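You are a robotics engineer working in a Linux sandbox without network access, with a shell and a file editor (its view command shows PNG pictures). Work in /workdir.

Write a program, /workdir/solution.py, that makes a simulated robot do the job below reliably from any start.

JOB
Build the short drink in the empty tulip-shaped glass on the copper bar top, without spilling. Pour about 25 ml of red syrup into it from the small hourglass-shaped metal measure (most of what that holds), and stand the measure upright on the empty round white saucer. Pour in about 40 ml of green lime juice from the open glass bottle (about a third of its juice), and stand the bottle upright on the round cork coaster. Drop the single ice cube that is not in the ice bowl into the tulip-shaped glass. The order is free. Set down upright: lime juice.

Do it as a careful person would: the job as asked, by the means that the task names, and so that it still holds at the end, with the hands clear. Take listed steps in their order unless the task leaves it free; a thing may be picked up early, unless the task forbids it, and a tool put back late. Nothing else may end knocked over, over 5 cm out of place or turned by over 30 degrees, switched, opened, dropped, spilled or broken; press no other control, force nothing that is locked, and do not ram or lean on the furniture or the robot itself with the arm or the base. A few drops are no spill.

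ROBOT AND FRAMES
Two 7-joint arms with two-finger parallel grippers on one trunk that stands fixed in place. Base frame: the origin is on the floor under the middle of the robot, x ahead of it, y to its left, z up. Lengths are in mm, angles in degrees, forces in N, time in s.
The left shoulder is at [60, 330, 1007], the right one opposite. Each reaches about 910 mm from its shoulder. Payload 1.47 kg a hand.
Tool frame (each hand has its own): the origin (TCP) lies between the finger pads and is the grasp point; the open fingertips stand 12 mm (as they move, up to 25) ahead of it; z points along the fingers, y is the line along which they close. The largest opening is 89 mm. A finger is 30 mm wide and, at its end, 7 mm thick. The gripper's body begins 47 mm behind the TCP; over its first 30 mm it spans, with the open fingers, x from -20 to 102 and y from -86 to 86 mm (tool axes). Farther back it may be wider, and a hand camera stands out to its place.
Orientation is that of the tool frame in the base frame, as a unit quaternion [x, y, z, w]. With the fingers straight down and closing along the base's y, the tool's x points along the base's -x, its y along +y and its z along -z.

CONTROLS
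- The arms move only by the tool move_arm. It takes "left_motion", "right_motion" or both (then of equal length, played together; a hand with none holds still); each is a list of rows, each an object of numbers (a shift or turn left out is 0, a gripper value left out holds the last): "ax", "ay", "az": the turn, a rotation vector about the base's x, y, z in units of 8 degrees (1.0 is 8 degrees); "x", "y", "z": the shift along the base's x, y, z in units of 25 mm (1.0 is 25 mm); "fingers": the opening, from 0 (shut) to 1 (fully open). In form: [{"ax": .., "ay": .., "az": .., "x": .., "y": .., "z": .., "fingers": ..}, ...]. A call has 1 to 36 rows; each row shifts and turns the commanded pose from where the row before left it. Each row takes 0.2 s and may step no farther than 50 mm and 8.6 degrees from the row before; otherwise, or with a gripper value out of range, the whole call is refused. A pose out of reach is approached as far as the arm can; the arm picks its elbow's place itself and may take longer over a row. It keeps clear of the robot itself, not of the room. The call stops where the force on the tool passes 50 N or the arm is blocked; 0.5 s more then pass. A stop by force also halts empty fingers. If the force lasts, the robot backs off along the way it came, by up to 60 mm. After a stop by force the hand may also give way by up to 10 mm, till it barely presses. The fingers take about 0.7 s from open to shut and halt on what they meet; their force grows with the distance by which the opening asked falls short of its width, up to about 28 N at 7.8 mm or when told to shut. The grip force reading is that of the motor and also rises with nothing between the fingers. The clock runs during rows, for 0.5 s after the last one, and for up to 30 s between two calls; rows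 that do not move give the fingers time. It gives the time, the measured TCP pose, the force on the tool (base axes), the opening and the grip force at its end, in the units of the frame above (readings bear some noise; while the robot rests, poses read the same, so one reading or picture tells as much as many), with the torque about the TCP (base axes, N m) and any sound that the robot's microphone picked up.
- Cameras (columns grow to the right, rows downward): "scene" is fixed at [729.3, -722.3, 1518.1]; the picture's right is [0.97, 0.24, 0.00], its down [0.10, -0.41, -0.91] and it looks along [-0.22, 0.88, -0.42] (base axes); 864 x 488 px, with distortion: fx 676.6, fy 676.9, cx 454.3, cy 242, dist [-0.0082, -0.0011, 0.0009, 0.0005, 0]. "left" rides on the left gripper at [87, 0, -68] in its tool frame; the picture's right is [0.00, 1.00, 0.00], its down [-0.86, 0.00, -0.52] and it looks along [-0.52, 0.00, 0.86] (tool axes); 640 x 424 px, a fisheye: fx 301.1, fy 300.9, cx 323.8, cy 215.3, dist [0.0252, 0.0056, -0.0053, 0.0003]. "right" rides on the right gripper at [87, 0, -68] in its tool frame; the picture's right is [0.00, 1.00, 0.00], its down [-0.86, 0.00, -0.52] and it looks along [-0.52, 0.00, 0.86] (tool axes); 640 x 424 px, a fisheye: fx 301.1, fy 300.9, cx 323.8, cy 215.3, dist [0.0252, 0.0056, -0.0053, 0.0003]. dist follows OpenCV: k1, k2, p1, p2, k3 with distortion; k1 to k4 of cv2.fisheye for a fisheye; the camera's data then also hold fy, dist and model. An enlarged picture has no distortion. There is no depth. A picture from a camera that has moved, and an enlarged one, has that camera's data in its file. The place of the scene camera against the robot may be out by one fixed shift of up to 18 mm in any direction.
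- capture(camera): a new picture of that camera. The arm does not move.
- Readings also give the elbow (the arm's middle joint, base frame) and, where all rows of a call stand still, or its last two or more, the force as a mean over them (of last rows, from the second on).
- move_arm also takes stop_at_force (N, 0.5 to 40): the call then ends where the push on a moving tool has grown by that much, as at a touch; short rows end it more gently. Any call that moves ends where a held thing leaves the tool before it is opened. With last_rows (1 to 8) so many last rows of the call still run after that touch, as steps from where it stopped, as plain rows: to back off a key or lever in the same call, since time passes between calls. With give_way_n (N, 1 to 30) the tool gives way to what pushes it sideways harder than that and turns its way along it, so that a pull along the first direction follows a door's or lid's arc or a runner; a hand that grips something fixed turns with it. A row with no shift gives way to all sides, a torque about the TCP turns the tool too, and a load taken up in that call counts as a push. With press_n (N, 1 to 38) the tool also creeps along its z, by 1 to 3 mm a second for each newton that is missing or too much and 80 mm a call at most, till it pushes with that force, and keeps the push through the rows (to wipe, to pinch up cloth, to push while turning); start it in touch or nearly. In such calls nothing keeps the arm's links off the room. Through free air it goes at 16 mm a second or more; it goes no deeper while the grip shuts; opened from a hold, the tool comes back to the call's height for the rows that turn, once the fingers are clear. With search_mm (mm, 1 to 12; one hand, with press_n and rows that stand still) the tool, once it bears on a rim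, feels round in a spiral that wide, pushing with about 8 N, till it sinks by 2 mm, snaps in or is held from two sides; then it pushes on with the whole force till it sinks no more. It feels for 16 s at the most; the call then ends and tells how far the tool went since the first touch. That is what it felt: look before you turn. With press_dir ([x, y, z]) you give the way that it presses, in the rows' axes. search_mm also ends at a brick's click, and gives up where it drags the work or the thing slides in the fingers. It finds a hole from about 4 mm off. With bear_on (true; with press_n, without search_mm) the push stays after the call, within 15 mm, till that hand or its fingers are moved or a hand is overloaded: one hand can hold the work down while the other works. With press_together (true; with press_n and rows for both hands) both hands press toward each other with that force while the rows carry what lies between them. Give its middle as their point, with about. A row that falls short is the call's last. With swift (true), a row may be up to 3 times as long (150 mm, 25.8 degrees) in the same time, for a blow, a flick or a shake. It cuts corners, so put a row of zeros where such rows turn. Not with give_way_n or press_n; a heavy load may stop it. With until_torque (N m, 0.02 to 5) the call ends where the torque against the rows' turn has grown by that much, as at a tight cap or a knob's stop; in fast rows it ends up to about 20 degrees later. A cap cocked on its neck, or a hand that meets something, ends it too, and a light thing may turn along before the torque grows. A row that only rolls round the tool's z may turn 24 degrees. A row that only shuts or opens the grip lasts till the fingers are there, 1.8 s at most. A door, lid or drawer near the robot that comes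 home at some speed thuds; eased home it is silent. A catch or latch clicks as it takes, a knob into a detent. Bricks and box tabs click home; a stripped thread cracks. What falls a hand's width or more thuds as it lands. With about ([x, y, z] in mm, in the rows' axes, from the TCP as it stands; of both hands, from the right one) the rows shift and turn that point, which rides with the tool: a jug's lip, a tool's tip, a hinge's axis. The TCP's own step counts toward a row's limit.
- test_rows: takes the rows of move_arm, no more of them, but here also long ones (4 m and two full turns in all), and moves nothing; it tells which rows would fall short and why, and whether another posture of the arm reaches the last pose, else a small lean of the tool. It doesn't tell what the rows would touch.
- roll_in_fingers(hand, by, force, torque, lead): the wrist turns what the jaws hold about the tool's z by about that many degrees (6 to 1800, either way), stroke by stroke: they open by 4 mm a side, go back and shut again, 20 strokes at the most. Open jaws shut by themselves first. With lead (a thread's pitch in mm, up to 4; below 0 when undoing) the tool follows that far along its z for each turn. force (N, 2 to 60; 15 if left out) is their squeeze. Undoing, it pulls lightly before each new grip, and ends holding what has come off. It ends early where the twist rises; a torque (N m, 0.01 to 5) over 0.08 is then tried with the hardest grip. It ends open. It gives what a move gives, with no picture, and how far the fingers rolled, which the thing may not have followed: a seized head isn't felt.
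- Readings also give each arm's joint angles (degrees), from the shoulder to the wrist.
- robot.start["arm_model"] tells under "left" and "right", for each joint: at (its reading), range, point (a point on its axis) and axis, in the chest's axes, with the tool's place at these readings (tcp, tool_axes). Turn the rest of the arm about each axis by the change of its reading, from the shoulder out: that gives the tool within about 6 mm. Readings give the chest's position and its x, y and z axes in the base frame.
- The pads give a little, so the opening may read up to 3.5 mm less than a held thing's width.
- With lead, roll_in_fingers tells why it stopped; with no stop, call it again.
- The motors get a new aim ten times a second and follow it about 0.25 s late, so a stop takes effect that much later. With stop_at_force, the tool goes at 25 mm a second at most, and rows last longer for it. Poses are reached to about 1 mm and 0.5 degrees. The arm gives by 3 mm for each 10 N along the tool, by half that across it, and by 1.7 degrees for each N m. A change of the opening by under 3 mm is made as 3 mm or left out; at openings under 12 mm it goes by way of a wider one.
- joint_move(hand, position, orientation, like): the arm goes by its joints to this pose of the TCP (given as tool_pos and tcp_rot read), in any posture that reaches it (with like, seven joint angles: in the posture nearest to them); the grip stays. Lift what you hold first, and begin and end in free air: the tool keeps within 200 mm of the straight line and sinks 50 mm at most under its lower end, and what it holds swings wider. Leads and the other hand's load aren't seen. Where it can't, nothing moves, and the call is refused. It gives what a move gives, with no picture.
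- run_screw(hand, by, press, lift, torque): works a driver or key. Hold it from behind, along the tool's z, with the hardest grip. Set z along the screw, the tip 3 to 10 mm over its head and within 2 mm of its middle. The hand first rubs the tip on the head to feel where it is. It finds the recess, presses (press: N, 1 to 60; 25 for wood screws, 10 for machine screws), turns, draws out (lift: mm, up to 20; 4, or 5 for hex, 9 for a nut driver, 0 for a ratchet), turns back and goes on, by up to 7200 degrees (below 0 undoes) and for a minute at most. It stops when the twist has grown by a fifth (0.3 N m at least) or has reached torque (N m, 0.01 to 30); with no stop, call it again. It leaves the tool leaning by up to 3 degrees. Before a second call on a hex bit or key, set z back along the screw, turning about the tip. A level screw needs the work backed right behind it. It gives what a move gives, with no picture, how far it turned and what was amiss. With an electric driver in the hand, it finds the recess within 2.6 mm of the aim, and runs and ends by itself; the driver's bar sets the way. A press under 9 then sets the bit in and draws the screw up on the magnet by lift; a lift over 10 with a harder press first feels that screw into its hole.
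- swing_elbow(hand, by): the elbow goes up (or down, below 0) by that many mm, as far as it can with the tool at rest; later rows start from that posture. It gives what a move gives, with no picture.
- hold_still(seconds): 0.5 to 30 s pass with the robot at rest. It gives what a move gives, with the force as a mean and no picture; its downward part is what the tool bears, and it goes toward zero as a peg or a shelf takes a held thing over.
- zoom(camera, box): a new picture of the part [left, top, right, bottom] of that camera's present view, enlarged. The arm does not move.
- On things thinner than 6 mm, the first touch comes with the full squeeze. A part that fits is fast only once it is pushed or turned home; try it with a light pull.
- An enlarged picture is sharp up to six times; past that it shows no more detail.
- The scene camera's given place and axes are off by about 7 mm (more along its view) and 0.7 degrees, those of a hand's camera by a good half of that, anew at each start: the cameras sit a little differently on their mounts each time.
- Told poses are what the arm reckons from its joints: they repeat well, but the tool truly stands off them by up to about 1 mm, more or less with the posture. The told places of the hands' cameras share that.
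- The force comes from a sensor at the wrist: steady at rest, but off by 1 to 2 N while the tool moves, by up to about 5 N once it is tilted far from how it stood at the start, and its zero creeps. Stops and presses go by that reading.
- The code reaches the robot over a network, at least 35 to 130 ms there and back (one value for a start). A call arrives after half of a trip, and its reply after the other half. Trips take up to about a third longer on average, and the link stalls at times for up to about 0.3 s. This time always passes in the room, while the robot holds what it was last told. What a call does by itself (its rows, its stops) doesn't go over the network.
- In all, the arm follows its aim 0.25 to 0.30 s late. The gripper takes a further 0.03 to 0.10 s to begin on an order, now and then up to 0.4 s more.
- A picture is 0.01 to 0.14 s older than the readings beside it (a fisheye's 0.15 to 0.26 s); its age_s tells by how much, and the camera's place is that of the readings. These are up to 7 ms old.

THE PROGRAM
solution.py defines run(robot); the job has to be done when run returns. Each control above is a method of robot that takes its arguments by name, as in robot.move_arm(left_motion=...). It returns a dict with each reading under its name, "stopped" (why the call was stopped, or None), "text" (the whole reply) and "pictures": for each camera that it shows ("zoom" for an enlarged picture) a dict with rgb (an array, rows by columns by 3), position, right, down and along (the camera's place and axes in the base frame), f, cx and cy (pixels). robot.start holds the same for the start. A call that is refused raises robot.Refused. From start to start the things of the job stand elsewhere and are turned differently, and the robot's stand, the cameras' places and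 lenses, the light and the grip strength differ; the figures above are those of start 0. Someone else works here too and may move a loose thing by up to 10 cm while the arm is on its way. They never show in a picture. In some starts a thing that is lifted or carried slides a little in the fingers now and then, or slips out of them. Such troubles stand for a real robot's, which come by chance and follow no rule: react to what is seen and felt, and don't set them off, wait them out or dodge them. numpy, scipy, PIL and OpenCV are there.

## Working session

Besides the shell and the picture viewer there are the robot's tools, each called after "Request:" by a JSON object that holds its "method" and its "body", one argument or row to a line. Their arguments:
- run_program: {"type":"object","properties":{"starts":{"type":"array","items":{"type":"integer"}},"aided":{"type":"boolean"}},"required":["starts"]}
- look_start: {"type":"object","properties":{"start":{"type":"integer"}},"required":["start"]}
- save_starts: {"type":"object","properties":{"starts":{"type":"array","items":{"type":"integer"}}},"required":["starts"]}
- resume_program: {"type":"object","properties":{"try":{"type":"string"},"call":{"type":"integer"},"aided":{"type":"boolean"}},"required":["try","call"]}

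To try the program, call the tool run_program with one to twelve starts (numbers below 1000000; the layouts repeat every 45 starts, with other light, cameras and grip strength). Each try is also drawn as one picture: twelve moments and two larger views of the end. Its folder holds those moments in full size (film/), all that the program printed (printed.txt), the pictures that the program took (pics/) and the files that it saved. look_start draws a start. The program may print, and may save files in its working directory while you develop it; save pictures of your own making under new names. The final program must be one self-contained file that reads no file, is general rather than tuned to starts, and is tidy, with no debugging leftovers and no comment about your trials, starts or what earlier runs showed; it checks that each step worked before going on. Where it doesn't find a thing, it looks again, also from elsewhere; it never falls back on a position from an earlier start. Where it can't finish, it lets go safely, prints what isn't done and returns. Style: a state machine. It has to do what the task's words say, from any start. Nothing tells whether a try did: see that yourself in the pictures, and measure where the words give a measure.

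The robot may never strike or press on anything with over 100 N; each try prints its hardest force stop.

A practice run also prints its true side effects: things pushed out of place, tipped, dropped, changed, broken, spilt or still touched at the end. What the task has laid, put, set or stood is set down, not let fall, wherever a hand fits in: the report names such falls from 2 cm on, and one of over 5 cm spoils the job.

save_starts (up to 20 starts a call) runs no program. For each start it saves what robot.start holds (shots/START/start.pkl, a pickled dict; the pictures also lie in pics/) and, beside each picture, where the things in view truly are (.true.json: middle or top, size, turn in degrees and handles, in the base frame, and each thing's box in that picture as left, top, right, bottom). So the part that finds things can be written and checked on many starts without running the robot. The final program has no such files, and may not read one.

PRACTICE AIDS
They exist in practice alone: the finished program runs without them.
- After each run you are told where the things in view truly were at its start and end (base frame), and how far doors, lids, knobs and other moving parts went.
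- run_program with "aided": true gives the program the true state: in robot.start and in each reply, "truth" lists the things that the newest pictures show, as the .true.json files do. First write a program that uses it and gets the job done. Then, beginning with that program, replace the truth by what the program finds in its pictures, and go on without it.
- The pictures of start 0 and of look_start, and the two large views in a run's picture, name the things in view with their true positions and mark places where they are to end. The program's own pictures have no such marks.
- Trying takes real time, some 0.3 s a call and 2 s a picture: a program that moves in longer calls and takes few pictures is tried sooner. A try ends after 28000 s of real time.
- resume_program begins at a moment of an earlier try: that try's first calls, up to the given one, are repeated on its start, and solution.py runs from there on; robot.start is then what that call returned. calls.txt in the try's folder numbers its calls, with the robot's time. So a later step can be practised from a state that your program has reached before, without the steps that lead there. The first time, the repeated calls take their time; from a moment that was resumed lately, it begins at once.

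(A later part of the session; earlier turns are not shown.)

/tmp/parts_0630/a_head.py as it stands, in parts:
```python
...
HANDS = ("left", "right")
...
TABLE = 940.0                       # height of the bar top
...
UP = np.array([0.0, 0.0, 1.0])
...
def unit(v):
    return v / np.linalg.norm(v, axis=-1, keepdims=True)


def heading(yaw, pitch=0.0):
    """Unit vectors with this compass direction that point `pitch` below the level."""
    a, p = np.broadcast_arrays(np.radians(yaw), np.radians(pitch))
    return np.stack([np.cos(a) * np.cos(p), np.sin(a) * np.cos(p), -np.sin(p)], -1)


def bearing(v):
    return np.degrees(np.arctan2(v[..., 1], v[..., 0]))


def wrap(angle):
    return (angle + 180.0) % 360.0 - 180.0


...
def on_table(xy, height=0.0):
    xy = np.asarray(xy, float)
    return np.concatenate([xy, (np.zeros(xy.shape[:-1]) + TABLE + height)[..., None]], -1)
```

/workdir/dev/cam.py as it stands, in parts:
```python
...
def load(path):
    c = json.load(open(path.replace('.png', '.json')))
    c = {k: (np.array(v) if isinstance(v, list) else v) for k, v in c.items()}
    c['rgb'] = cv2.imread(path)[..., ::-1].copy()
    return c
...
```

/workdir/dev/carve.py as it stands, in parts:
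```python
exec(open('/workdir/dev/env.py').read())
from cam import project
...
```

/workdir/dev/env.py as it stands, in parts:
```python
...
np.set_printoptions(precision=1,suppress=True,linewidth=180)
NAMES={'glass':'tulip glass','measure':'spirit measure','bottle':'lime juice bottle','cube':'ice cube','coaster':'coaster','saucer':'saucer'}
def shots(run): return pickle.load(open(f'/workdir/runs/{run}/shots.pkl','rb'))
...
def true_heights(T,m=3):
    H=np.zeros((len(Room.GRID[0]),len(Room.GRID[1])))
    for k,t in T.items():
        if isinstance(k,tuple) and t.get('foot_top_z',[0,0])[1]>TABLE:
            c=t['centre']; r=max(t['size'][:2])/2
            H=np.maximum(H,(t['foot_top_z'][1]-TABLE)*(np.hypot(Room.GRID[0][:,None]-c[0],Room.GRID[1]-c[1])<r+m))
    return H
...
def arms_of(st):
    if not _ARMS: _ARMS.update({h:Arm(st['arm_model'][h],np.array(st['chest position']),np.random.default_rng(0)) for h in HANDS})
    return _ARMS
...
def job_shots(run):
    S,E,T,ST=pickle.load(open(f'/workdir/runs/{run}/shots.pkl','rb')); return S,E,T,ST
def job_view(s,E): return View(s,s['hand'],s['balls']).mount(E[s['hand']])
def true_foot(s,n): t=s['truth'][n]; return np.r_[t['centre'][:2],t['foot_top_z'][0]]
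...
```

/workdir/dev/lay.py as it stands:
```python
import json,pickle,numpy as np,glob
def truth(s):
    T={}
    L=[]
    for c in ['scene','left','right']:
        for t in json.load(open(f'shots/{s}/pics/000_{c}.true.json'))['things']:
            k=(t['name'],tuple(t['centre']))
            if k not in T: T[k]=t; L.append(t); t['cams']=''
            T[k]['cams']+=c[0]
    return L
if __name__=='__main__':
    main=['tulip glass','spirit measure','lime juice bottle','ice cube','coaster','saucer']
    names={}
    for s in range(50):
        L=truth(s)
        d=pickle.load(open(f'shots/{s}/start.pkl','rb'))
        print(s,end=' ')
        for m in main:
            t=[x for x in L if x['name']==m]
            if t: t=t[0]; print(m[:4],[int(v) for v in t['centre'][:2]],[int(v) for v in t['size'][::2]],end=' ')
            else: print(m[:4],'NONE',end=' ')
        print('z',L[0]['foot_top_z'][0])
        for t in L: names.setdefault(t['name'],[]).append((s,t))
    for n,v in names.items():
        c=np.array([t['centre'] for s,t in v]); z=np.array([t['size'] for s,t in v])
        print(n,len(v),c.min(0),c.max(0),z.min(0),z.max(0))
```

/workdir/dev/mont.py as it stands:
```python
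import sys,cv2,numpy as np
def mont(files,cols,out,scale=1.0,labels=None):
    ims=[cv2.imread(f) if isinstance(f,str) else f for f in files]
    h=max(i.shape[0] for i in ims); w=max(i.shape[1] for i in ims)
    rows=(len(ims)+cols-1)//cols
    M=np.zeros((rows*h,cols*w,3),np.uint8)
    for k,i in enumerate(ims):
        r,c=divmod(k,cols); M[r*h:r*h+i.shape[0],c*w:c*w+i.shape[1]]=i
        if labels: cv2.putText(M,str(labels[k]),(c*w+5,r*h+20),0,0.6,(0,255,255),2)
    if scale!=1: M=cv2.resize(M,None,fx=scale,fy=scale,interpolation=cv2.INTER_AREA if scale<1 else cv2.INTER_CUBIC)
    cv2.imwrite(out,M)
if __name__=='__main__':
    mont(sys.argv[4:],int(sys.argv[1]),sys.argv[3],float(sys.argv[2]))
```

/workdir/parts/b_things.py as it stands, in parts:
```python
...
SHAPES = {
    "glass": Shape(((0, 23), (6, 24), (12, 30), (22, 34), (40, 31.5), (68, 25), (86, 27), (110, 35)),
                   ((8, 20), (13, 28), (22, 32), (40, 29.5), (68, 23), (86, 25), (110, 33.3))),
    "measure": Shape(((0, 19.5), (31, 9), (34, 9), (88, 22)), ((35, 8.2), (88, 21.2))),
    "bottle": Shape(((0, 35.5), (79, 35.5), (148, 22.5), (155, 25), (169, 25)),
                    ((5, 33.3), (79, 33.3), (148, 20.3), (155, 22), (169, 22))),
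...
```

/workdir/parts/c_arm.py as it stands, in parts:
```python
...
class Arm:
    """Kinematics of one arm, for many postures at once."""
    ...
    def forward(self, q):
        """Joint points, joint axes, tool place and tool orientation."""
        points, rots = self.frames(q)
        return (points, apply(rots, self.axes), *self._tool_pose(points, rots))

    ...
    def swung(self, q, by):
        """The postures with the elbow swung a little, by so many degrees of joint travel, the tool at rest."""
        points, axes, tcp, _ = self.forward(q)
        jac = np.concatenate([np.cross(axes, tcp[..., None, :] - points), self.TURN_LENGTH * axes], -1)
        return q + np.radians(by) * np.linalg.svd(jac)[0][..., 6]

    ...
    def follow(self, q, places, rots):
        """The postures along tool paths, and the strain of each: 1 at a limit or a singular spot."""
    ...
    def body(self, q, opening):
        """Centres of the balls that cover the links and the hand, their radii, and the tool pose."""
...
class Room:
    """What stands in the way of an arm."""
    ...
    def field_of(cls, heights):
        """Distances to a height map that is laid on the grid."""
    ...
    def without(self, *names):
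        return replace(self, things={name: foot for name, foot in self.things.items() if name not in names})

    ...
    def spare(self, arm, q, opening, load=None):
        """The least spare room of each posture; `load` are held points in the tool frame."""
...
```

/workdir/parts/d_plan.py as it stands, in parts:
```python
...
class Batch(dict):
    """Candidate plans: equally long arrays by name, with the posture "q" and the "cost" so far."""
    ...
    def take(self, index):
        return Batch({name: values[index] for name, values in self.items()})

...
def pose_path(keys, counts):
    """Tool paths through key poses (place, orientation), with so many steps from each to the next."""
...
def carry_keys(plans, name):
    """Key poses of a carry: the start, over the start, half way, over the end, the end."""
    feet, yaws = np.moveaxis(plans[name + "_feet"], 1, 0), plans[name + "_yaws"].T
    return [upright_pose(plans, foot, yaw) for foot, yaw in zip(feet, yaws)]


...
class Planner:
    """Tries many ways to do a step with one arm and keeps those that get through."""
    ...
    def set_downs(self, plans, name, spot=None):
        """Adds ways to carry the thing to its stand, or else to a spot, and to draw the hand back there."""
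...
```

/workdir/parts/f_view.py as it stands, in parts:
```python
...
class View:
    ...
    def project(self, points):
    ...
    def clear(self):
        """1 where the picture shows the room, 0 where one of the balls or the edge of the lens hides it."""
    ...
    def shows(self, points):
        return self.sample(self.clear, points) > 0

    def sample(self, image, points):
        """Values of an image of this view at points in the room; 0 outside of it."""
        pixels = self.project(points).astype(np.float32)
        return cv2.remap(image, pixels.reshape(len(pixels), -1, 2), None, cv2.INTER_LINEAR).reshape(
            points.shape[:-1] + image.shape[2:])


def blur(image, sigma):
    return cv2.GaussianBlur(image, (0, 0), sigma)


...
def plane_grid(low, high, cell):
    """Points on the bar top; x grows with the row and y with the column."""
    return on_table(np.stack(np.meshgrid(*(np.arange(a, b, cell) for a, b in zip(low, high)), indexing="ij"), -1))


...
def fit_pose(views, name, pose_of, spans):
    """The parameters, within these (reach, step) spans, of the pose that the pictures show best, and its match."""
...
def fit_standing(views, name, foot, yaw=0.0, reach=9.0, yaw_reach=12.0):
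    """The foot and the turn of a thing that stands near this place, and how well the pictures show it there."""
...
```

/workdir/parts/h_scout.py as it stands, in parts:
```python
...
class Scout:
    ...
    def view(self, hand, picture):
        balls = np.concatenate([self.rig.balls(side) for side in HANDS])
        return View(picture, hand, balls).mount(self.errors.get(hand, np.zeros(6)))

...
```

View /workdir/view/a.png

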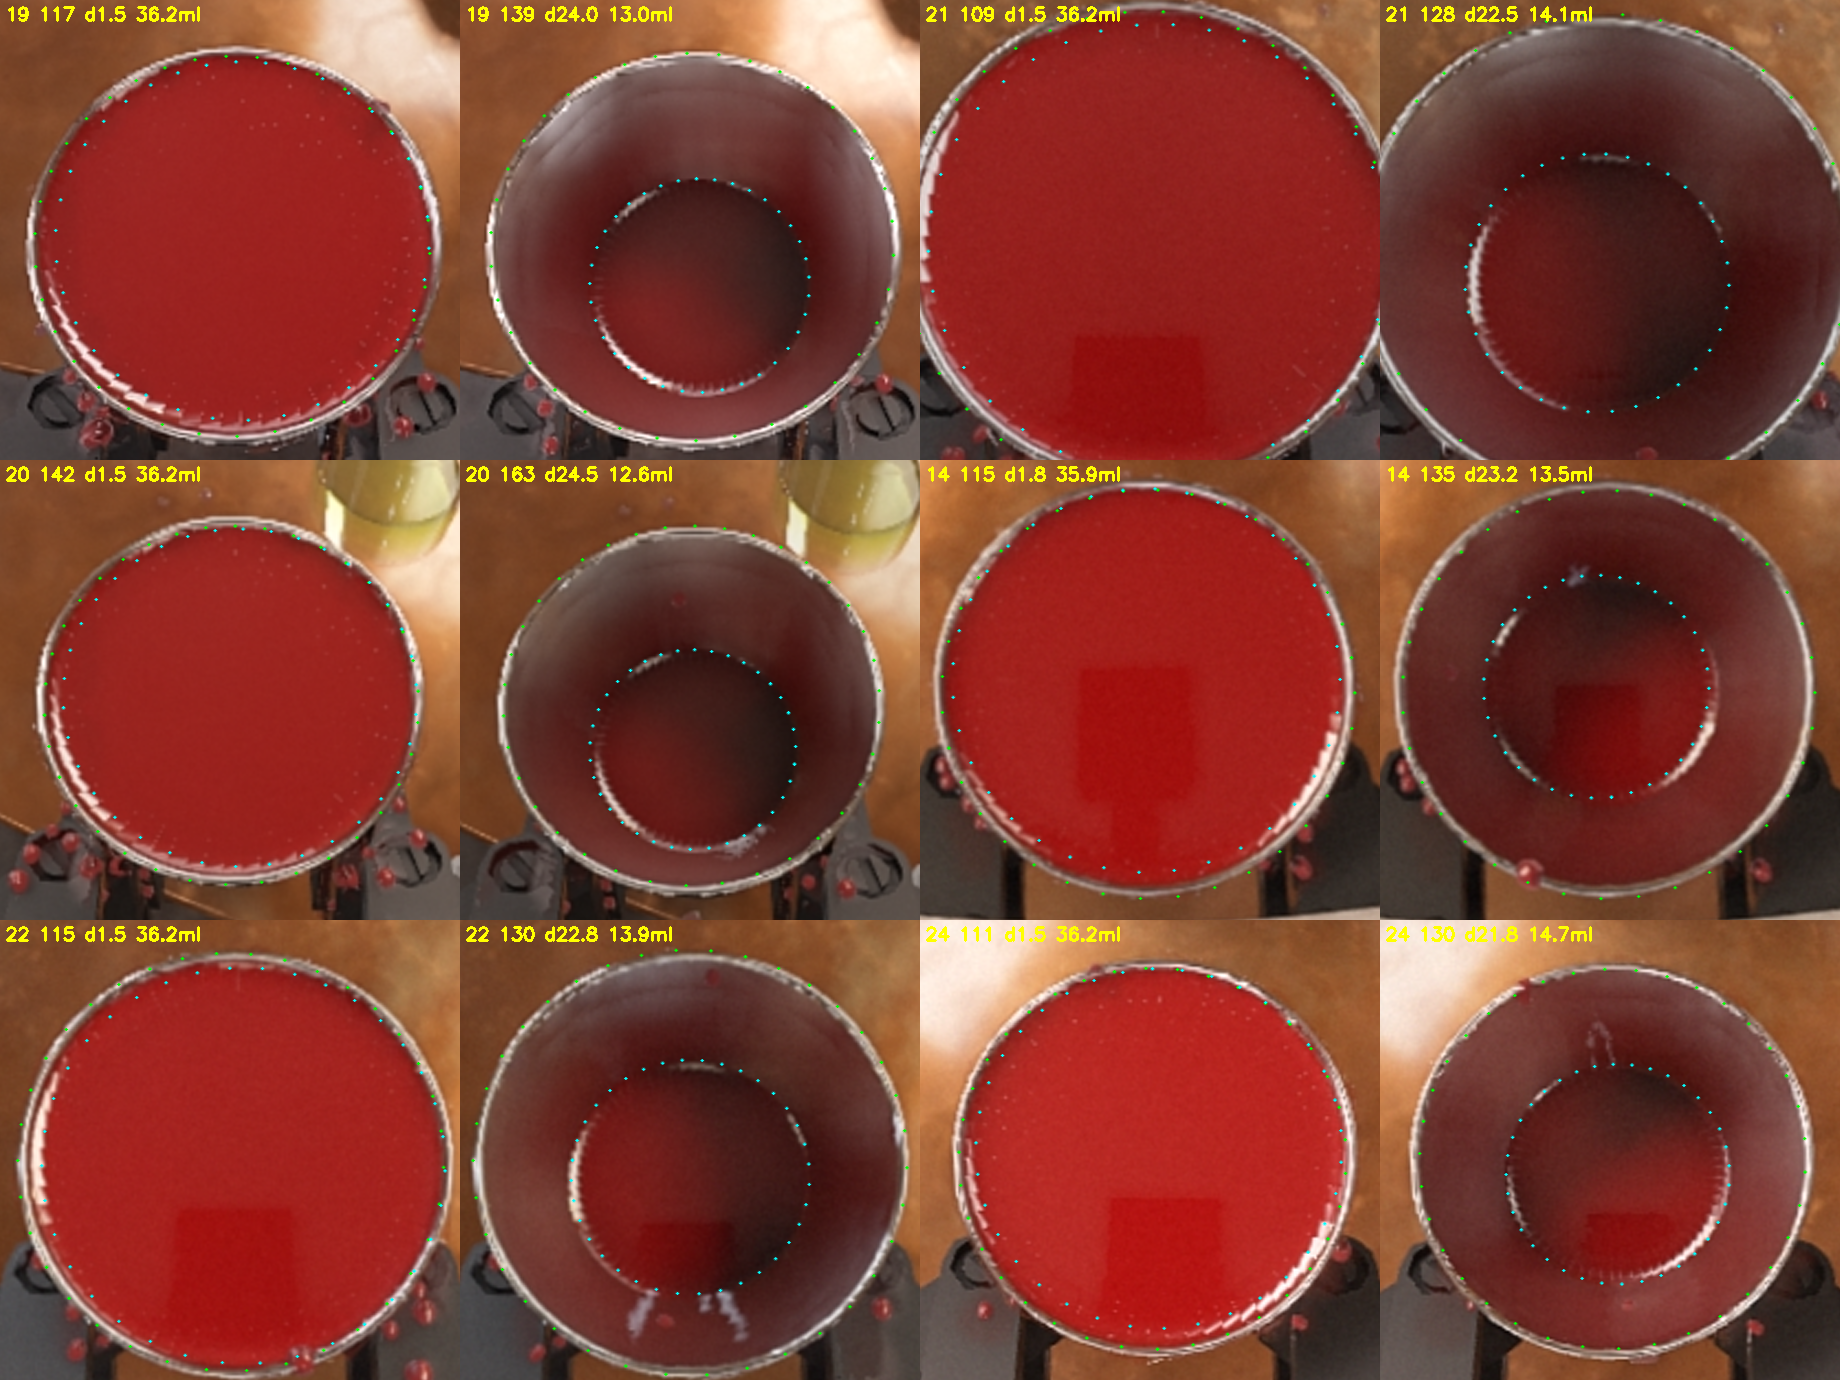

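```bash
cd /workdir; export OMP_NUM_THREADS=1 OPENBLAS_NUM_THREADS=1
grep -H MOVED runs/*/log.txt | cut -c1-170 | head -20
cat > /tmp/sk.py <<'E'
exec(open('/workdir/dev/env.py').read())
def sunk_by(view,name,foot):
    def pose_of(x): return foot-(x[:,:1]+15.0)*UP+x[:,1:]*side, np.tile(np.eye(3),(len(x),1,1))
    side=np.cross(UP,heading(bearing(foot-view.position)))
    x,m=fit_pose([view],name,pose_of,[(24.,1.5),(6.,1.5)]); return x[0]+15,x[1],m
for d in sorted(glob.glob('/workdir/runs/03[1-9]*')+glob.glob('/workdir/runs/04*')):
    run=d.split('/')[-1]
    try: S,E,T,ST=job_shots(run)
    except Exception: continue
    P=[s for s in S if s['state']=='pour' and s['hand']!=s['hold'][1]]
    for i,s in enumerate(P[:-1]):
        if i and np.linalg.norm(np.subtract(P[i-1]['position'],s['position']))<1: continue
        n=P[i+1]; name,hand,pl=n['hold']
        if n['f']>0.8*s['f']: continue
        tg=true_foot(s,'glass'); g=fit_standing([job_view(s,E)],'glass',tg,reach=18.)[0]; v=job_view(n,E); p,R=n['poses'][hand]
        foot=p+R@pl['foot']; true=foot[2]+SHAPES[name].height/2-n['truth'][name]['centre'][2]
        print(run,name,n['call'],'true %.1f |'%true,*['%.1f %.1f m%.2f |'%tuple(np.array(sunk_by(v,name,foot+g-tg+k*UP))-[k,0,0]) for k in (0,15,30)],'nobias %.1f'%sunk_by(v,name,foot)[0])
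E
python3 /tmp/sk.py
```

```text
runs/012_start1/log.txt:   69    MOVED [3] spirit measure [456.0, 192.0, 984.0] [456.0, 193.0, 1009.0]
runs/012_start1/log.txt:   90    MOVED [5] spirit measure [456.0, 193.0, 1009.0] [456.0, 192.0, 1114.0]
runs/012_start1/log.txt:  105    MOVED [7] spirit measure [456.0, 192.0, 1114.0] [476.0, 128.0, 1114.0]
runs/012_start1/log.txt:  120    MOVED [8] spirit measure [476.0, 128.0, 1114.0] [495.0, 62.0, 1114.0]
runs/012_start1/log.txt:  136    MOVED [10] spirit measure [495.0, 62.0, 1114.0] [476.0, 127.0, 1114.0]
runs/012_start1/log.txt:  149    MOVED [11] spirit measure [476.0, 127.0, 1114.0] [456.0, 192.0, 1114.0]
runs/012_start1/log.txt:  162    MOVED [13] spirit measure [456.0, 191.0, 1114.0] [495.0, 62.0, 1114.0]
runs/012_start1/log.txt:  175    MOVED [15] spirit measure [495.0, 62.0, 1114.0] [456.0, 192.0, 1114.0]
runs/012_start1/log.txt:  186    MOVED [17] spirit measure [456.0, 192.0, 1114.0] [495.0, 63.0, 1115.0]
runs/012_start1/log.txt:  196    MOVED [19] spirit measure [495.0, 62.0, 1114.0] [457.0, 192.0, 1113.0]
runs/012_start1/log.txt:  205    MOVED [21] spirit measure [457.0, 192.0, 1113.0] [495.0, 62.0, 1114.0]
runs/012_start1/log.txt:  213    MOVED [23] spirit measure [495.0, 62.0, 1114.0] [456.0, 192.0, 1115.0]
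runs/018_start1/log.txt:  263    MOVED [3] lime juice bottle [491.0, -19.0, 1144.0] [438.0, 28.0, 1076.0]
runs/018_start1/log.txt:  278    MOVED [4] lime juice bottle [438.0, 28.0, 1076.0] [440.0, 25.0, 1081.0]
runs/018_start1/log.txt:  353    MOVED [8] lime juice bottle [440.0, 25.0, 1080.0] [473.0, -25.0, 1143.0]
runs/018_start1/log.txt:  368    MOVED [13] lime juice bottle [473.0, -24.0, 1143.0] [439.0, 28.0, 1077.0]
runs/018_start1/log.txt:  382    MOVED [14] lime juice bottle [439.0, 28.0, 1077.0] [439.0, 26.0, 1081.0]
runs/018_start1/log.txt:  455    MOVED [18] lime juice bottle [439.0, 26.0, 1081.0] [473.0, -25.0, 1144.0]
runs/018_start1/log.txt:  466    MOVED [23] lime juice bottle [473.0, -25.0, 1144.0] [439.0, 28.0, 1076.0]
runs/018_start1/log.txt:  478    MOVED [24] lime juice bottle [439.0, 28.0, 1076.0] [439.0, 25.0, 1083.0]
032_start14 measure 159 true -0.2 | -0.9 0.2 m0.34 | -0.8 0.1 m0.32 | -0.5 -0.0 m0.27 | nobias 0.8
032_start14 bottle 195 true 1.0 | -5.6 -1.6 m0.25 | -5.6 -1.4 m0.37 | -5.2 -1.1 m0.43 | nobias 0.2
034_start13 measure 94 true -0.7 | -0.4 -1.2 m0.30 | -0.8 -1.1 m0.29 | -0.0 -1.9 m0.29 | nobias 0.5
034_start13 bottle 140 true -0.4 | 0.1 4.6 m0.33 | 0.2 4.6 m0.32 | -0.2 4.7 m0.31 | nobias 0.7
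034_start14 measure 175 true 0.8 | 1.7 0.9 m0.34 | 1.2 0.5 m0.33 | 1.9 0.4 m0.29 | nobias 1.9
034_start14 bottle 218 true -0.1 | -1.5 -4.3 m0.27 | -1.4 -4.5 m0.33 | -1.3 -4.1 m0.33 | nobias -1.1
036_start18 measure 129 true -0.5 | -1.9 -1.3 m0.35 | -1.6 -1.3 m0.38 | -1.3 -1.4 m0.33 | nobias 0.5
036_start18 bottle 173 true -0.3 | -0.0 -1.6 m0.33 | -0.1 -1.6 m0.37 | -0.1 -1.7 m0.38 | nobias 0.5
036_start18 bottle 327 true -0.3 | -1.4 -1.1 m0.33 | -1.3 -1.2 m0.35 | -1.3 -1.2 m0.36 | nobias -0.2
036_start20 measure 148 true 0.2 | -0.0 -4.3 m0.18 | 15.2 2.2 m0.20 | 6.1 -3.5 m0.14 | nobias 2.0
036_start20 bottle 299 true -0.2 | -4.3 0.2 m0.39 | -3.6 -0.1 m0.36 | -32.8 0.3 m0.35 | nobias -1.4
036_start22 measure 124 true 0.2 | -0.6 1.4 m0.36 | -0.8 1.4 m0.47 | -1.1 1.3 m0.41 | nobias 3.4
036_start22 bottle 164 true 0.4 | 0.3 1.3 m0.36 | 0.3 1.2 m0.36 | 0.2 1.0 m0.37 | nobias 2.4
036_start23 measure 124 true 0.1 | -1.2 0.2 m0.29 | -1.0 0.5 m0.31 | -1.2 1.1 m0.30 | nobias 0.4
036_start23 bottle 168 true 0.7 | -0.6 -0.6 m0.41 | -0.5 0.6 m0.43 | -0.5 1.1 m0.40 | nobias 0.1
043_start14 measure 123 true -1.0 | -2.1 1.4 m0.24 | -2.2 0.8 m0.15 | -1.4 2.2 m0.18 | nobias -0.8
043_start14 bottle 180 true 0.4 | -1.3 -1.2 m0.28 | -1.5 -1.4 m0.33 | -2.0 -1.2 m0.33 | nobias -1.4
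043_start19 measure 125 true 1.8 | 2.9 -0.5 m0.27 | 2.7 -0.3 m0.30 | 2.7 -0.2 m0.31 | nobias 4.3
043_start19 bottle 295 true 0.2 | -1.6 -1.4 m0.35 | -1.6 -1.5 m0.35 | -1.5 -1.6 m0.38 | nobias -0.2
043_start20 measure 150 true 2.9 | 3.2 0.1 m0.30 | 3.4 -0.1 m0.32 | 3.3 -0.2 m0.34 | nobias 4.6
043_start20 bottle 215 true 1.5 | -1.0 0.3 m0.36 | -1.4 0.2 m0.37 | -1.5 0.2 m0.37 | nobias 1.3
043_start21 measure 116 true -0.2 | 0.2 0.2 m0.38 | -0.1 -0.2 m0.52 | 0.1 -0.4 m0.48 | nobias 0.6
043_start21 bottle 174 true -0.2 | -1.8 3.0 m0.37 | -1.6 2.8 m0.41 | -1.6 2.9 m0.43 | nobias -1.5
043_start22 measure 120 true 0.5 | 3.0 -0.1 m0.48 | 2.7 -0.1 m0.55 | 2.8 -0.2 m0.50 | nobias 4.9
043_start22 bottle 178 true 1.2 | 1.0 1.5 m0.35 | 1.4 1.3 m0.43 | 0.2 1.4 m0.45 | nobias 3.0
043_start24 measure 119 true 1.1 | 0.9 -0.0 m0.35 | 0.5 -0.1 m0.33 | 1.3 1.7 m0.24 | nobias 2.5
043_start24 bottle 177 true 1.4 | 1.4 1.3 m0.25 | 1.1 1.5 m0.27 | -1.2 1.5 m0.27 | nobias 2.0
```

```bash
cd /workdir; grep -H MOVED runs/0[2-4]*/log.txt | grep -v "\[[0-9]*\] " | cut -c1-170 | head -20; ls runs | tr '\n' ' '
```

```text
runs/036_start20/log.txt:1159 #419 t720.3    MOVED tulip glass [409.0, -10.0, 995.0] [-5338.0, 10748.0, -60051.0]
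004_start0 005_start1 006_start25 007_start0 008_start0 009_start1 010_start25 011_start1 012_start1 013_start1 014_start1 015_start1 016_start1 017_start1 018_start1 019_start2 019_start3 019_start4 019_start5 020_start5 021_start5 022_start2 023_start5 024_start5 025_start3 026_start3 027_start3 028_start3 029_start10 029_start11 029_start6 029_start7 029_start8 029_start9 030_start12 030_start13 030_start14 030_start15 030_start16 030_start17 031_start12 031_start13 031_start14 031_start15 031_start16 031_start17 032_start14 033_start14 034_start13 034_start14 036_start18 036_start19 036_start20 036_start21 036_start22 036_start23 037_start21 038_start21 039_start21 040_start21 041_start21 042_start21 043_start14 043_start19 043_start20 043_start21 043_start22 043_start24 
```

```bash
cd /workdir; export OMP_NUM_THREADS=1 OPENBLAS_NUM_THREADS=1
cat > /tmp/mvd.py <<'E'
exec(open('/workdir/dev/env.py').read())
from lay import truth
from collections import Counter
for d in sorted(sum((glob.glob('/workdir/runs/'+p) for p in sys.argv[1:]),[])):
    run=d.split('/')[-1]
    try: S,E,T,ST=job_shots(run)
    except Exception: continue
    L=truth(int(run.split('start')[1])%45); out=[]
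    for k,n in NAMES.items():
        first=[t for t in L if t['name']==n][0]['centre']
        for s in S:
            t=s['truth'][k]
            if s['hold'] and s['hold'][0]==k and s['state']!='take': break
            if t and np.linalg.norm(np.subtract(t['centre'],first)[:2])>3: out.append((k,s['call'],s['state'],first,t['centre'])); break
    c=Counter(k[0] for k in T if isinstance(k,tuple))
    print(run,out,{k:v for k,v in c.items() if v>1 and k not in ('steel straw','ice cube','nozzle cap','tin lid','tea tin','lime')})
E
python3 /tmp/mvd.py '029*' '03[0-6]*' '043*' | cut -c1-250
```

```text
032_start14 [] {'bottle cap': 2}
034_start13 [] {'bottle cap': 2, 'ginger slice': 2}
034_start14 [] {'bottle cap': 2}
036_start18 [] {'bottle cap': 2, 'ginger slice': 2}
036_start19 [('measure', 128, 'survey', [579.0, 361.0, 984.0], [547.0, 398.0, 960.0])] {'mint sprig': 2, 'bottle cap': 2}
036_start20 [('glass', 425, 'pour', [409.0, -10.0, 995.0], [-5338.0, 10748.0, -60051.0])] {'bottle cap': 2, 'ginger slice': 2}
036_start21 [('measure', 121, 'survey', [781.0, 357.0, 984.0], [824.0, 303.0, 960.0]), ('cube', 1128, 'survey', [436.0, 126.0, 952.0], [452.0, -744.0, 957.0])] {'mint sprig': 2, 'bottle cap': 2, 'mint tip': 2}
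036_start22 [] {'mint sprig': 3, 'long mocktail': 2, 'bottle cap': 2}
036_start23 [] {'bottle cap': 2, 'ginger slice': 2}
043_start14 [] {'bottle cap': 2}
043_start19 [('bottle', 188, 'survey', [439.0, 234.0, 1025.0], [444.0, 239.0, 1025.0])] {'bottle cap': 2, 'ginger slice': 2}
043_start20 [] {'bottle cap': 2, 'ginger slice': 2}
043_start21 [] {'mint sprig': 2, 'bottle cap': 2, 'ginger slice': 2}
043_start22 [] {'mint sprig': 2, 'bottle cap': 2, 'ginger slice': 2}
043_start24 [] {'bottle cap': 2}
```

```bash
cd /workdir; export OMP_NUM_THREADS=1 OPENBLAS_NUM_THREADS=1
cat > /tmp/dr.py <<'E'
exec(open('/workdir/dev/env.py').read())
run='036_start22'; S,E,T,ST=job_shots(run); arm=arms_of(pickle.load(open('/workdir/shots/22/start.pkl','rb')))['left']
H=np.load(f'/workdir/runs/{run}/heights110.npy').astype(np.float32); room=Room(Room.field_of(H),{})
Q={}
for s in S:
    if s['call'] in (154,163,165,190,197,198,205):
        B=s['balls'][:len(Arm.LINKS),:3]; p,R=s['poses']['left']
        best=min((optimize.least_squares(lambda q:np.r_[(arm.body(q,70.)[0][:len(B)]-B).ravel(),50*(arm.forward(q)[3]-R).ravel()],q0) for q0 in arm.seeds[:12]),key=lambda f:f.cost)
        q=np.radians(wrap(np.degrees(best.x))); Q[s['call']]=q
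        c,r,_,_=arm.body(q,70.)
        print(s['call'],np.degrees(q).round(),p,'yaw %.0f'%bearing(R[:,2]),'elbow',arm.forward(q)[0][3],'spare %.0f'%room.spare(arm,q[None],70.)[0],'%.1f'%best.cost)
print(np.degrees(arm.low).round(),np.degrees(arm.high).round())
by={s['call']:s for s in S}; p0,R0=by[165]['poses']['left']; p1,R1=by[198]['poses']['left']
for back in (0,30,70,140):
    m=p1+unit(np.r_[(arm.shoulder-p1)[:2],0])*back; m[2]=p0[2]
    P,Rs=pose_path([(p0[None],R0[None]),(m[None],R1[None]),(p1[None],R1[None])],[18,6]); q,st=arm.follow(Q[165][None],P,Rs)
    print(back,np.degrees(q[0,-1]).round(),arm.forward(q[0,-1])[0][3],st,room.spare(arm,q[0],70.).round(), np.degrees(q[0,:,1]).round(), np.degrees(q[0,:,5]).round())
E
python3 /tmp/dr.py; grep -E "^19[0-9]" runs/036_start22/calls.txt
```

```text
154 [ 56. -12. -12. 132. -61. 102. 128.] [ 423.5  293.9 1073.1] yaw 72 elbow [  62.1  345.6 1304.3] spare 32 0.0
163 [ 59. -21. -28. 132. -97.  39. 103.] [ 568.3  150.1 1133.5] yaw 6 elbow [  49.8  394.3 1297.5] spare 32 0.0
165 [ 59. -21. -28. 132. -97.  39. 103.] [ 568.3  150.1 1133.5] yaw 6 elbow [  49.8  394.3 1297.5] spare 32 0.0
190 [  51.  -13.  -19.  143. -112.   66.   54.] [ 559.3  234.5 1071.9] yaw 26 elbow [  61.   356.2 1303.5] spare 32 0.0
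198 [ 153.  -53. -127.   89.  -49.   -8.    3.] [ 799.4   90.5 1033. ] yaw -38 elbow [ 303.8  406.9 1159.3] spare 32 0.0
205 [ 148.  -50. -117.   86.  -47.    2.    0.] [ 797.9   91.2 1108.4] yaw -38 elbow [ 289.5  415.8 1175.9] spare 32 0.0
[-175. -116. -175.   -3. -175.  -95. -175.] [175. 118. 175. 181. 175. 155. 175.]
0 [   9.   80.   31.   -6. -169.  -47.  136.] [ 348.1  255.9 1015.6] [9.] [ 32.  32.  32.  32.  32.  32.  32.  32.  32.  32.  32.  32.  32.  32.  32.  32.  32.  32.  32.  32.  32.  12.  -7. -24.] [-19. -16. -13. -10.  -7.  -3.   2.   6.   9.  12.  16.  20.  25.  30.  36.  42.  51.  63.  62.  62.  68.  73.  76.  80.] [ 35.  30.  25.  19.  13.   8.   1.  -4.  -7.  -8.  -9. -11. -14. -17. -20. -26. -34. -46. -43. -40. -44. -46. -47. -47.]
30 [ -15.   58.   58.   52. -197.  -21.  148.] [ 326.4  356.6 1136.8] [25.3] [32. 32. 32. 32. 32. 32. 32. 32. 32. 32. 32. 32. 32. 32. 32. 32. 32. 32. 32. 32. 32. 32. 32. 32.] [-19. -17. -15. -12.  -9.  -6.  -2.   3.   7.   9.  12.  16.  21.  26.  32.  37.  43.  50.  51.  52.  53.  55.  57.  58.] [ 35.  30.  25.  20.  15.   9.   3.  -3.  -6.  -7.  -8. -10. -11. -14. -17. -20. -25. -31. -29. -27. -25. -24. -22. -21.]
70 [ -18.   45.   55.   84. -287.   -3.  251.] [ 288.9  361.  1194.7] [926948.9] [32. 32. 32. 32. 32. 32. 32. 32. 32. 32. 32. 32. 32. 32. 32. 32. 32. 32. 32. 32. 32. 32. 32. 32.] [-19. -18. -16. -14. -12.  -9.  -6.  -2.   3.   5.   6.   8.  10.  13.  15.  17.  18.  20.  24.  29.  33.  37.  41.  45.] [35. 31. 26. 21. 16. 11.  6.  0. -5. -6. -6. -5. -4. -3. -2.  0.  3.  7.  4.  2.  0. -1. -2. -3.]
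140 [ 167.  -56. -135.   52. -167.  -21.  127.] [ 325.5  353.3 1139.4] [0.8] [32. 32. 32. 32. 32. 32. 32. 32. 32. 32. 32. 32. 32. 32. 32. 32. 32. 32. 32. 32. 32. 32. 32. 32.] [-20. -20. -19. -18. -17. -15. -13. -11.  -9.  -8.  -9. -12. -15. -18. -21. -25. -27. -30. -34. -37. -41. -45. -50. -56.] [ 36.  32.  28.  23.  19.  15.  10.   6.   2.  -2.  -4.  -5.  -6.  -8. -10. -12. -14. -17. -16. -15. -16. -16. -18. -21.]
190 338.6 s zoom
191 343.1 s move_arm
192 345.9 s joint_move
193 349.4 s move_arm
194 353.2 s move_arm
195 357.2 s move_arm
196 359.8 s joint_move
197 361.4 s hold_still
198 361.5 s zoom
199 364.8 s joint_move
```

```bash
cd /workdir; export OMP_NUM_THREADS=1 OPENBLAS_NUM_THREADS=1
cat >> /tmp/dr.py <<'E'
things,yaw,_=pickle.load(open(f'/workdir/runs/{run}/plan110.pkl','rb')); things['measure']=things['saucer']+6*UP
room=Room(Room.field_of(H),things,yaw); pl=by[165]['hold'][2]
for eff in (.3,.3,.3,1.5):
    plans=Batch(foot=pl['foot'][None],pitch=np.array([pl['pitch']]),width=np.array([71.]),opening=np.array([89.]),q=Q[165][None],cost=np.zeros(1),at=(p0+R0@pl['foot'])[None],yaw=bearing(R0[None,:,1])+90)
    r=Planner(arm,room,eff).set_downs(plans,'bottle')
    print('n',len(r))
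    for i in np.argsort(r['cost'])[:2] if len(r) else []:
        b=r.take([i]); P,Rs=pose_path(carry_keys(b,'stand'),[6,9,9,6]); out=[]
        for d in (0,-6,-3,3,6):
            q,st=arm.follow(arm.swung(Q[165][None],d),P,Rs); out.append('s%.2f r%.0f e%.0f q6 %.0f'%(st[0],room.without('bottle').spare(arm,q[0],70.).min(),arm.forward(q[0])[0][:,3,2].min(),np.degrees(np.abs(q[0,:,5]).min())))
        print('%.1f'%b['cost'][0],b['stand_pulls'][0],b['stand_level'],b['stand_yaw'],out)
E
python3 /tmp/dr.py | tail -12 | cut -c1-250
```

```text
n 4
5.5 [  0. 140.] [230.] [-36.] ['s0.30 r32 e1178 q6 1', 's0.27 r32 e1174 q6 1', 's0.29 r32 e1176 q6 0', 's0.32 r32 e1179 q6 2', 's0.33 r32 e1180 q6 2']
6.1 [30. 70.] [230.] [-39.8] ['s0.33 r17 e1148 q6 0', 's0.29 r8 e1141 q6 1', 's0.31 r13 e1145 q6 1', 's0.35 r21 e1152 q6 1', 's0.37 r25 e1154 q6 1']
n 2
7.3 [140.  30.] [230.] [-37.8] ['s0.22 r7 e1139 q6 1', 's0.20 r-4 e1129 q6 2', 's0.21 r-0 e1134 q6 1', 's0.24 r11 e1143 q6 2', 's0.25 r20 e1147 q6 1']
7.5 [ 0. 70.] [230.] [-37.7] ['s0.66 r14 e1178 q6 0', 's0.55 r26 e1174 q6 0', 's0.60 r21 e1176 q6 0', 's0.70 r10 e1179 q6 0', 's0.76 r6 e1180 q6 0']
n 2
6.1 [70.  0.] [230.] [-39.6] ['s0.47 r29 e1158 q6 1', 's0.39 r19 e1149 q6 1', 's0.43 r25 e1154 q6 0', 's0.50 r32 e1161 q6 0', 's0.54 r28 e1164 q6 0']
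6.8 [70. 30.] [230.] [-34.4] ['s0.40 r32 e1188 q6 2', 's0.34 r32 e1184 q6 0', 's0.36 r32 e1186 q6 2', 's0.43 r32 e1189 q6 0', 's0.47 r28 e1190 q6 0']
n 18
4.1 [140.  30.] [230.] [-36.1] ['s0.30 r32 e1164 q6 2', 's0.26 r32 e1155 q6 1', 's0.28 r32 e1160 q6 1', 's0.32 r32 e1167 q6 2', 's0.34 r32 e1170 q6 1']
4.2 [  0. 140.] [230.] [-38.8] ['s0.30 r21 e1149 q6 1', 's0.28 r11 e1143 q6 0', 's0.29 r16 e1146 q6 1', 's0.32 r25 e1151 q6 0', 's0.33 r25 e1154 q6 0']
```

```bash
cd /workdir; export OMP_NUM_THREADS=1 OPENBLAS_NUM_THREADS=1
cat > /tmp/hm.py <<'E'
exec(open('/workdir/dev/env.py').read())
ims=[];labs=[]
for run in sys.argv[1:]:
    S,E,T,ST=job_shots(run); f=sorted(glob.glob(f'/workdir/runs/{run}/heights*.npy'),key=lambda f:int(f.split('heights')[1][:-4]))[0]; H=np.load(f).astype(np.float32)
    im=cv2.resize(cv2.applyColorMap((H/265*255).astype(np.uint8),cv2.COLORMAP_TURBO),None,fx=2.2,fy=2.2,interpolation=cv2.INTER_NEAREST)
    for k,t in T.items():
        if isinstance(k,tuple) and t.get('foot_top_z',[0,0])[1]>TABLE+20 and k[0]!='ice cube':
            c=(np.array(t['centre'][:2])-Room.LOW[:2])/4*2.2; cv2.circle(im,(int(c[1]),int(c[0])),int(max(t['size'][:2])/8*2.2),(255,255,255),1)
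            i,j=(c/2.2).astype(int)
            if 0<=i<H.shape[0] and 0<=j<H.shape[1]: cv2.putText(im,'%d/%d'%(H[i,j],t['foot_top_z'][1]-TABLE),(int(c[1])-20,int(c[0])+(t['foot_top_z'][0]>TABLE+30)*12),0,0.35,(255,255,255),1)
    ims.append(im[30:400]); labs.append(run)
mont(ims,2,'view/a.png',labels=labs)
E
python3 /tmp/hm.py 036_start22 043_start22 043_start19 043_start21 043_start20 043_start24
```

```text
(no output)
```

View /workdir/view/a.png

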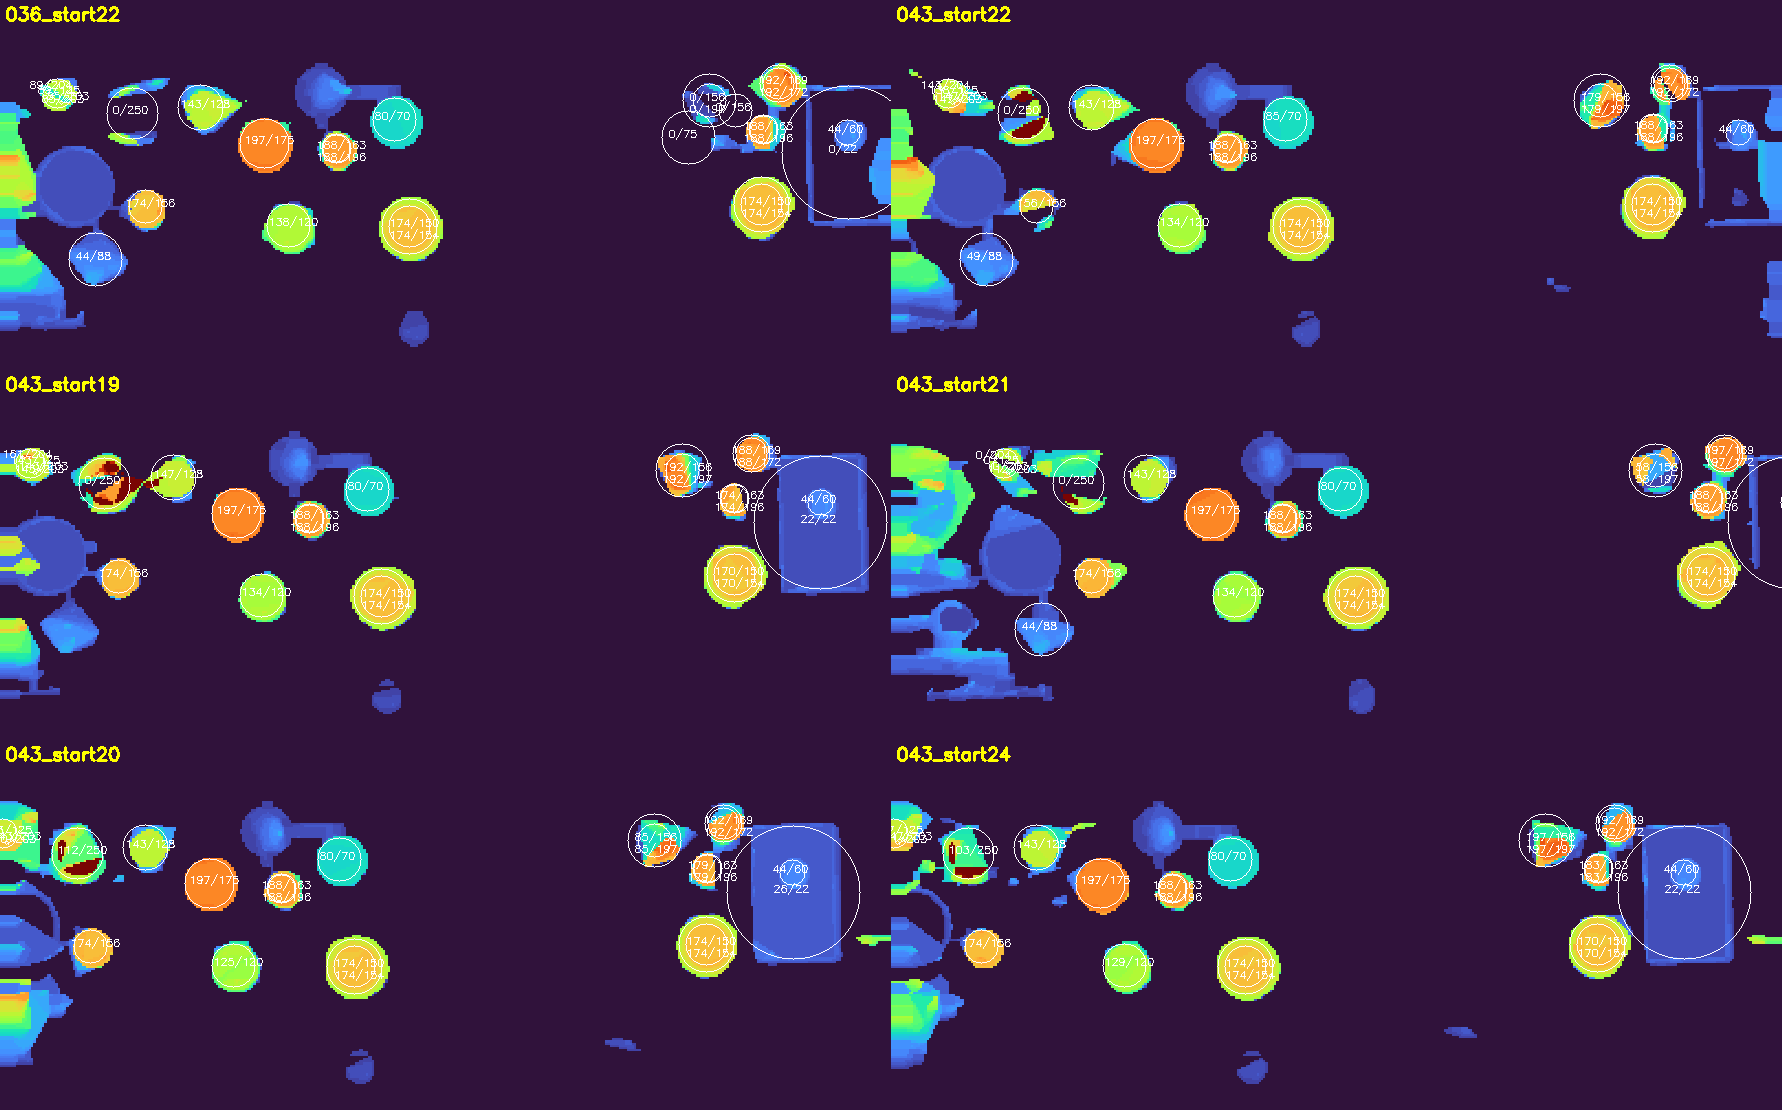

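```bash
cd /workdir; export OMP_NUM_THREADS=1 OPENBLAS_NUM_THREADS=1
cat > /tmp/mk.py <<'E'
exec(open('/workdir/dev/env.py').read())
ims=[];labs=[]
for run in sys.argv[1:]:
    S,E,T,ST=job_shots(run); V=[]
    for s in S:
        if s['state']!='survey': break
        V.append(job_view(s,E))
    from lay import truth
    m=[t for t in truth(int(run.split('start')[1])%45) if t['name']=='mint sprig'][0]['centre']; top=on_table(m[:2],110.)
    mid=plane_grid((450.0,-500.0),(900.0,500.0),10.0)
    cop={h:np.median(np.concatenate([v.sample(v.logs,mid)[v.shows(mid)] for v in V if v.camera==h]),0) for h in HANDS}
    for v in V:
        if not v.shows(top[None,None]).all(): continue
        c=v.project(top); r=v.focal[0]*150/np.linalg.norm(v.position-top); k=75/r; A=np.array([[k,0,75-k*c[0]],[0,k,75-k*c[1]]])
        L=blur(v.logs,1.0)-cop[v.camera]; viv=L[...,1]-(L[...,0]+L[...,2])/2
        a=cv2.warpAffine(v.rgb[...,::-1],A,(150,150)); b=cv2.warpAffine(cv2.applyColorMap(np.clip(viv*400+55,0,255).astype(np.uint8),cv2.COLORMAP_TURBO)*v.clear[...,None],A,(150,150))
        ims.append(np.r_[a,b]); labs.append('%s %d,%d'%(v.camera[0],*v.position[:2]))
mont(ims,12,'view/a.png',labels=labs)
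E
python3 /tmp/mk.py 036_start22 043_start21 043_start20
```

```text
(no output)
```

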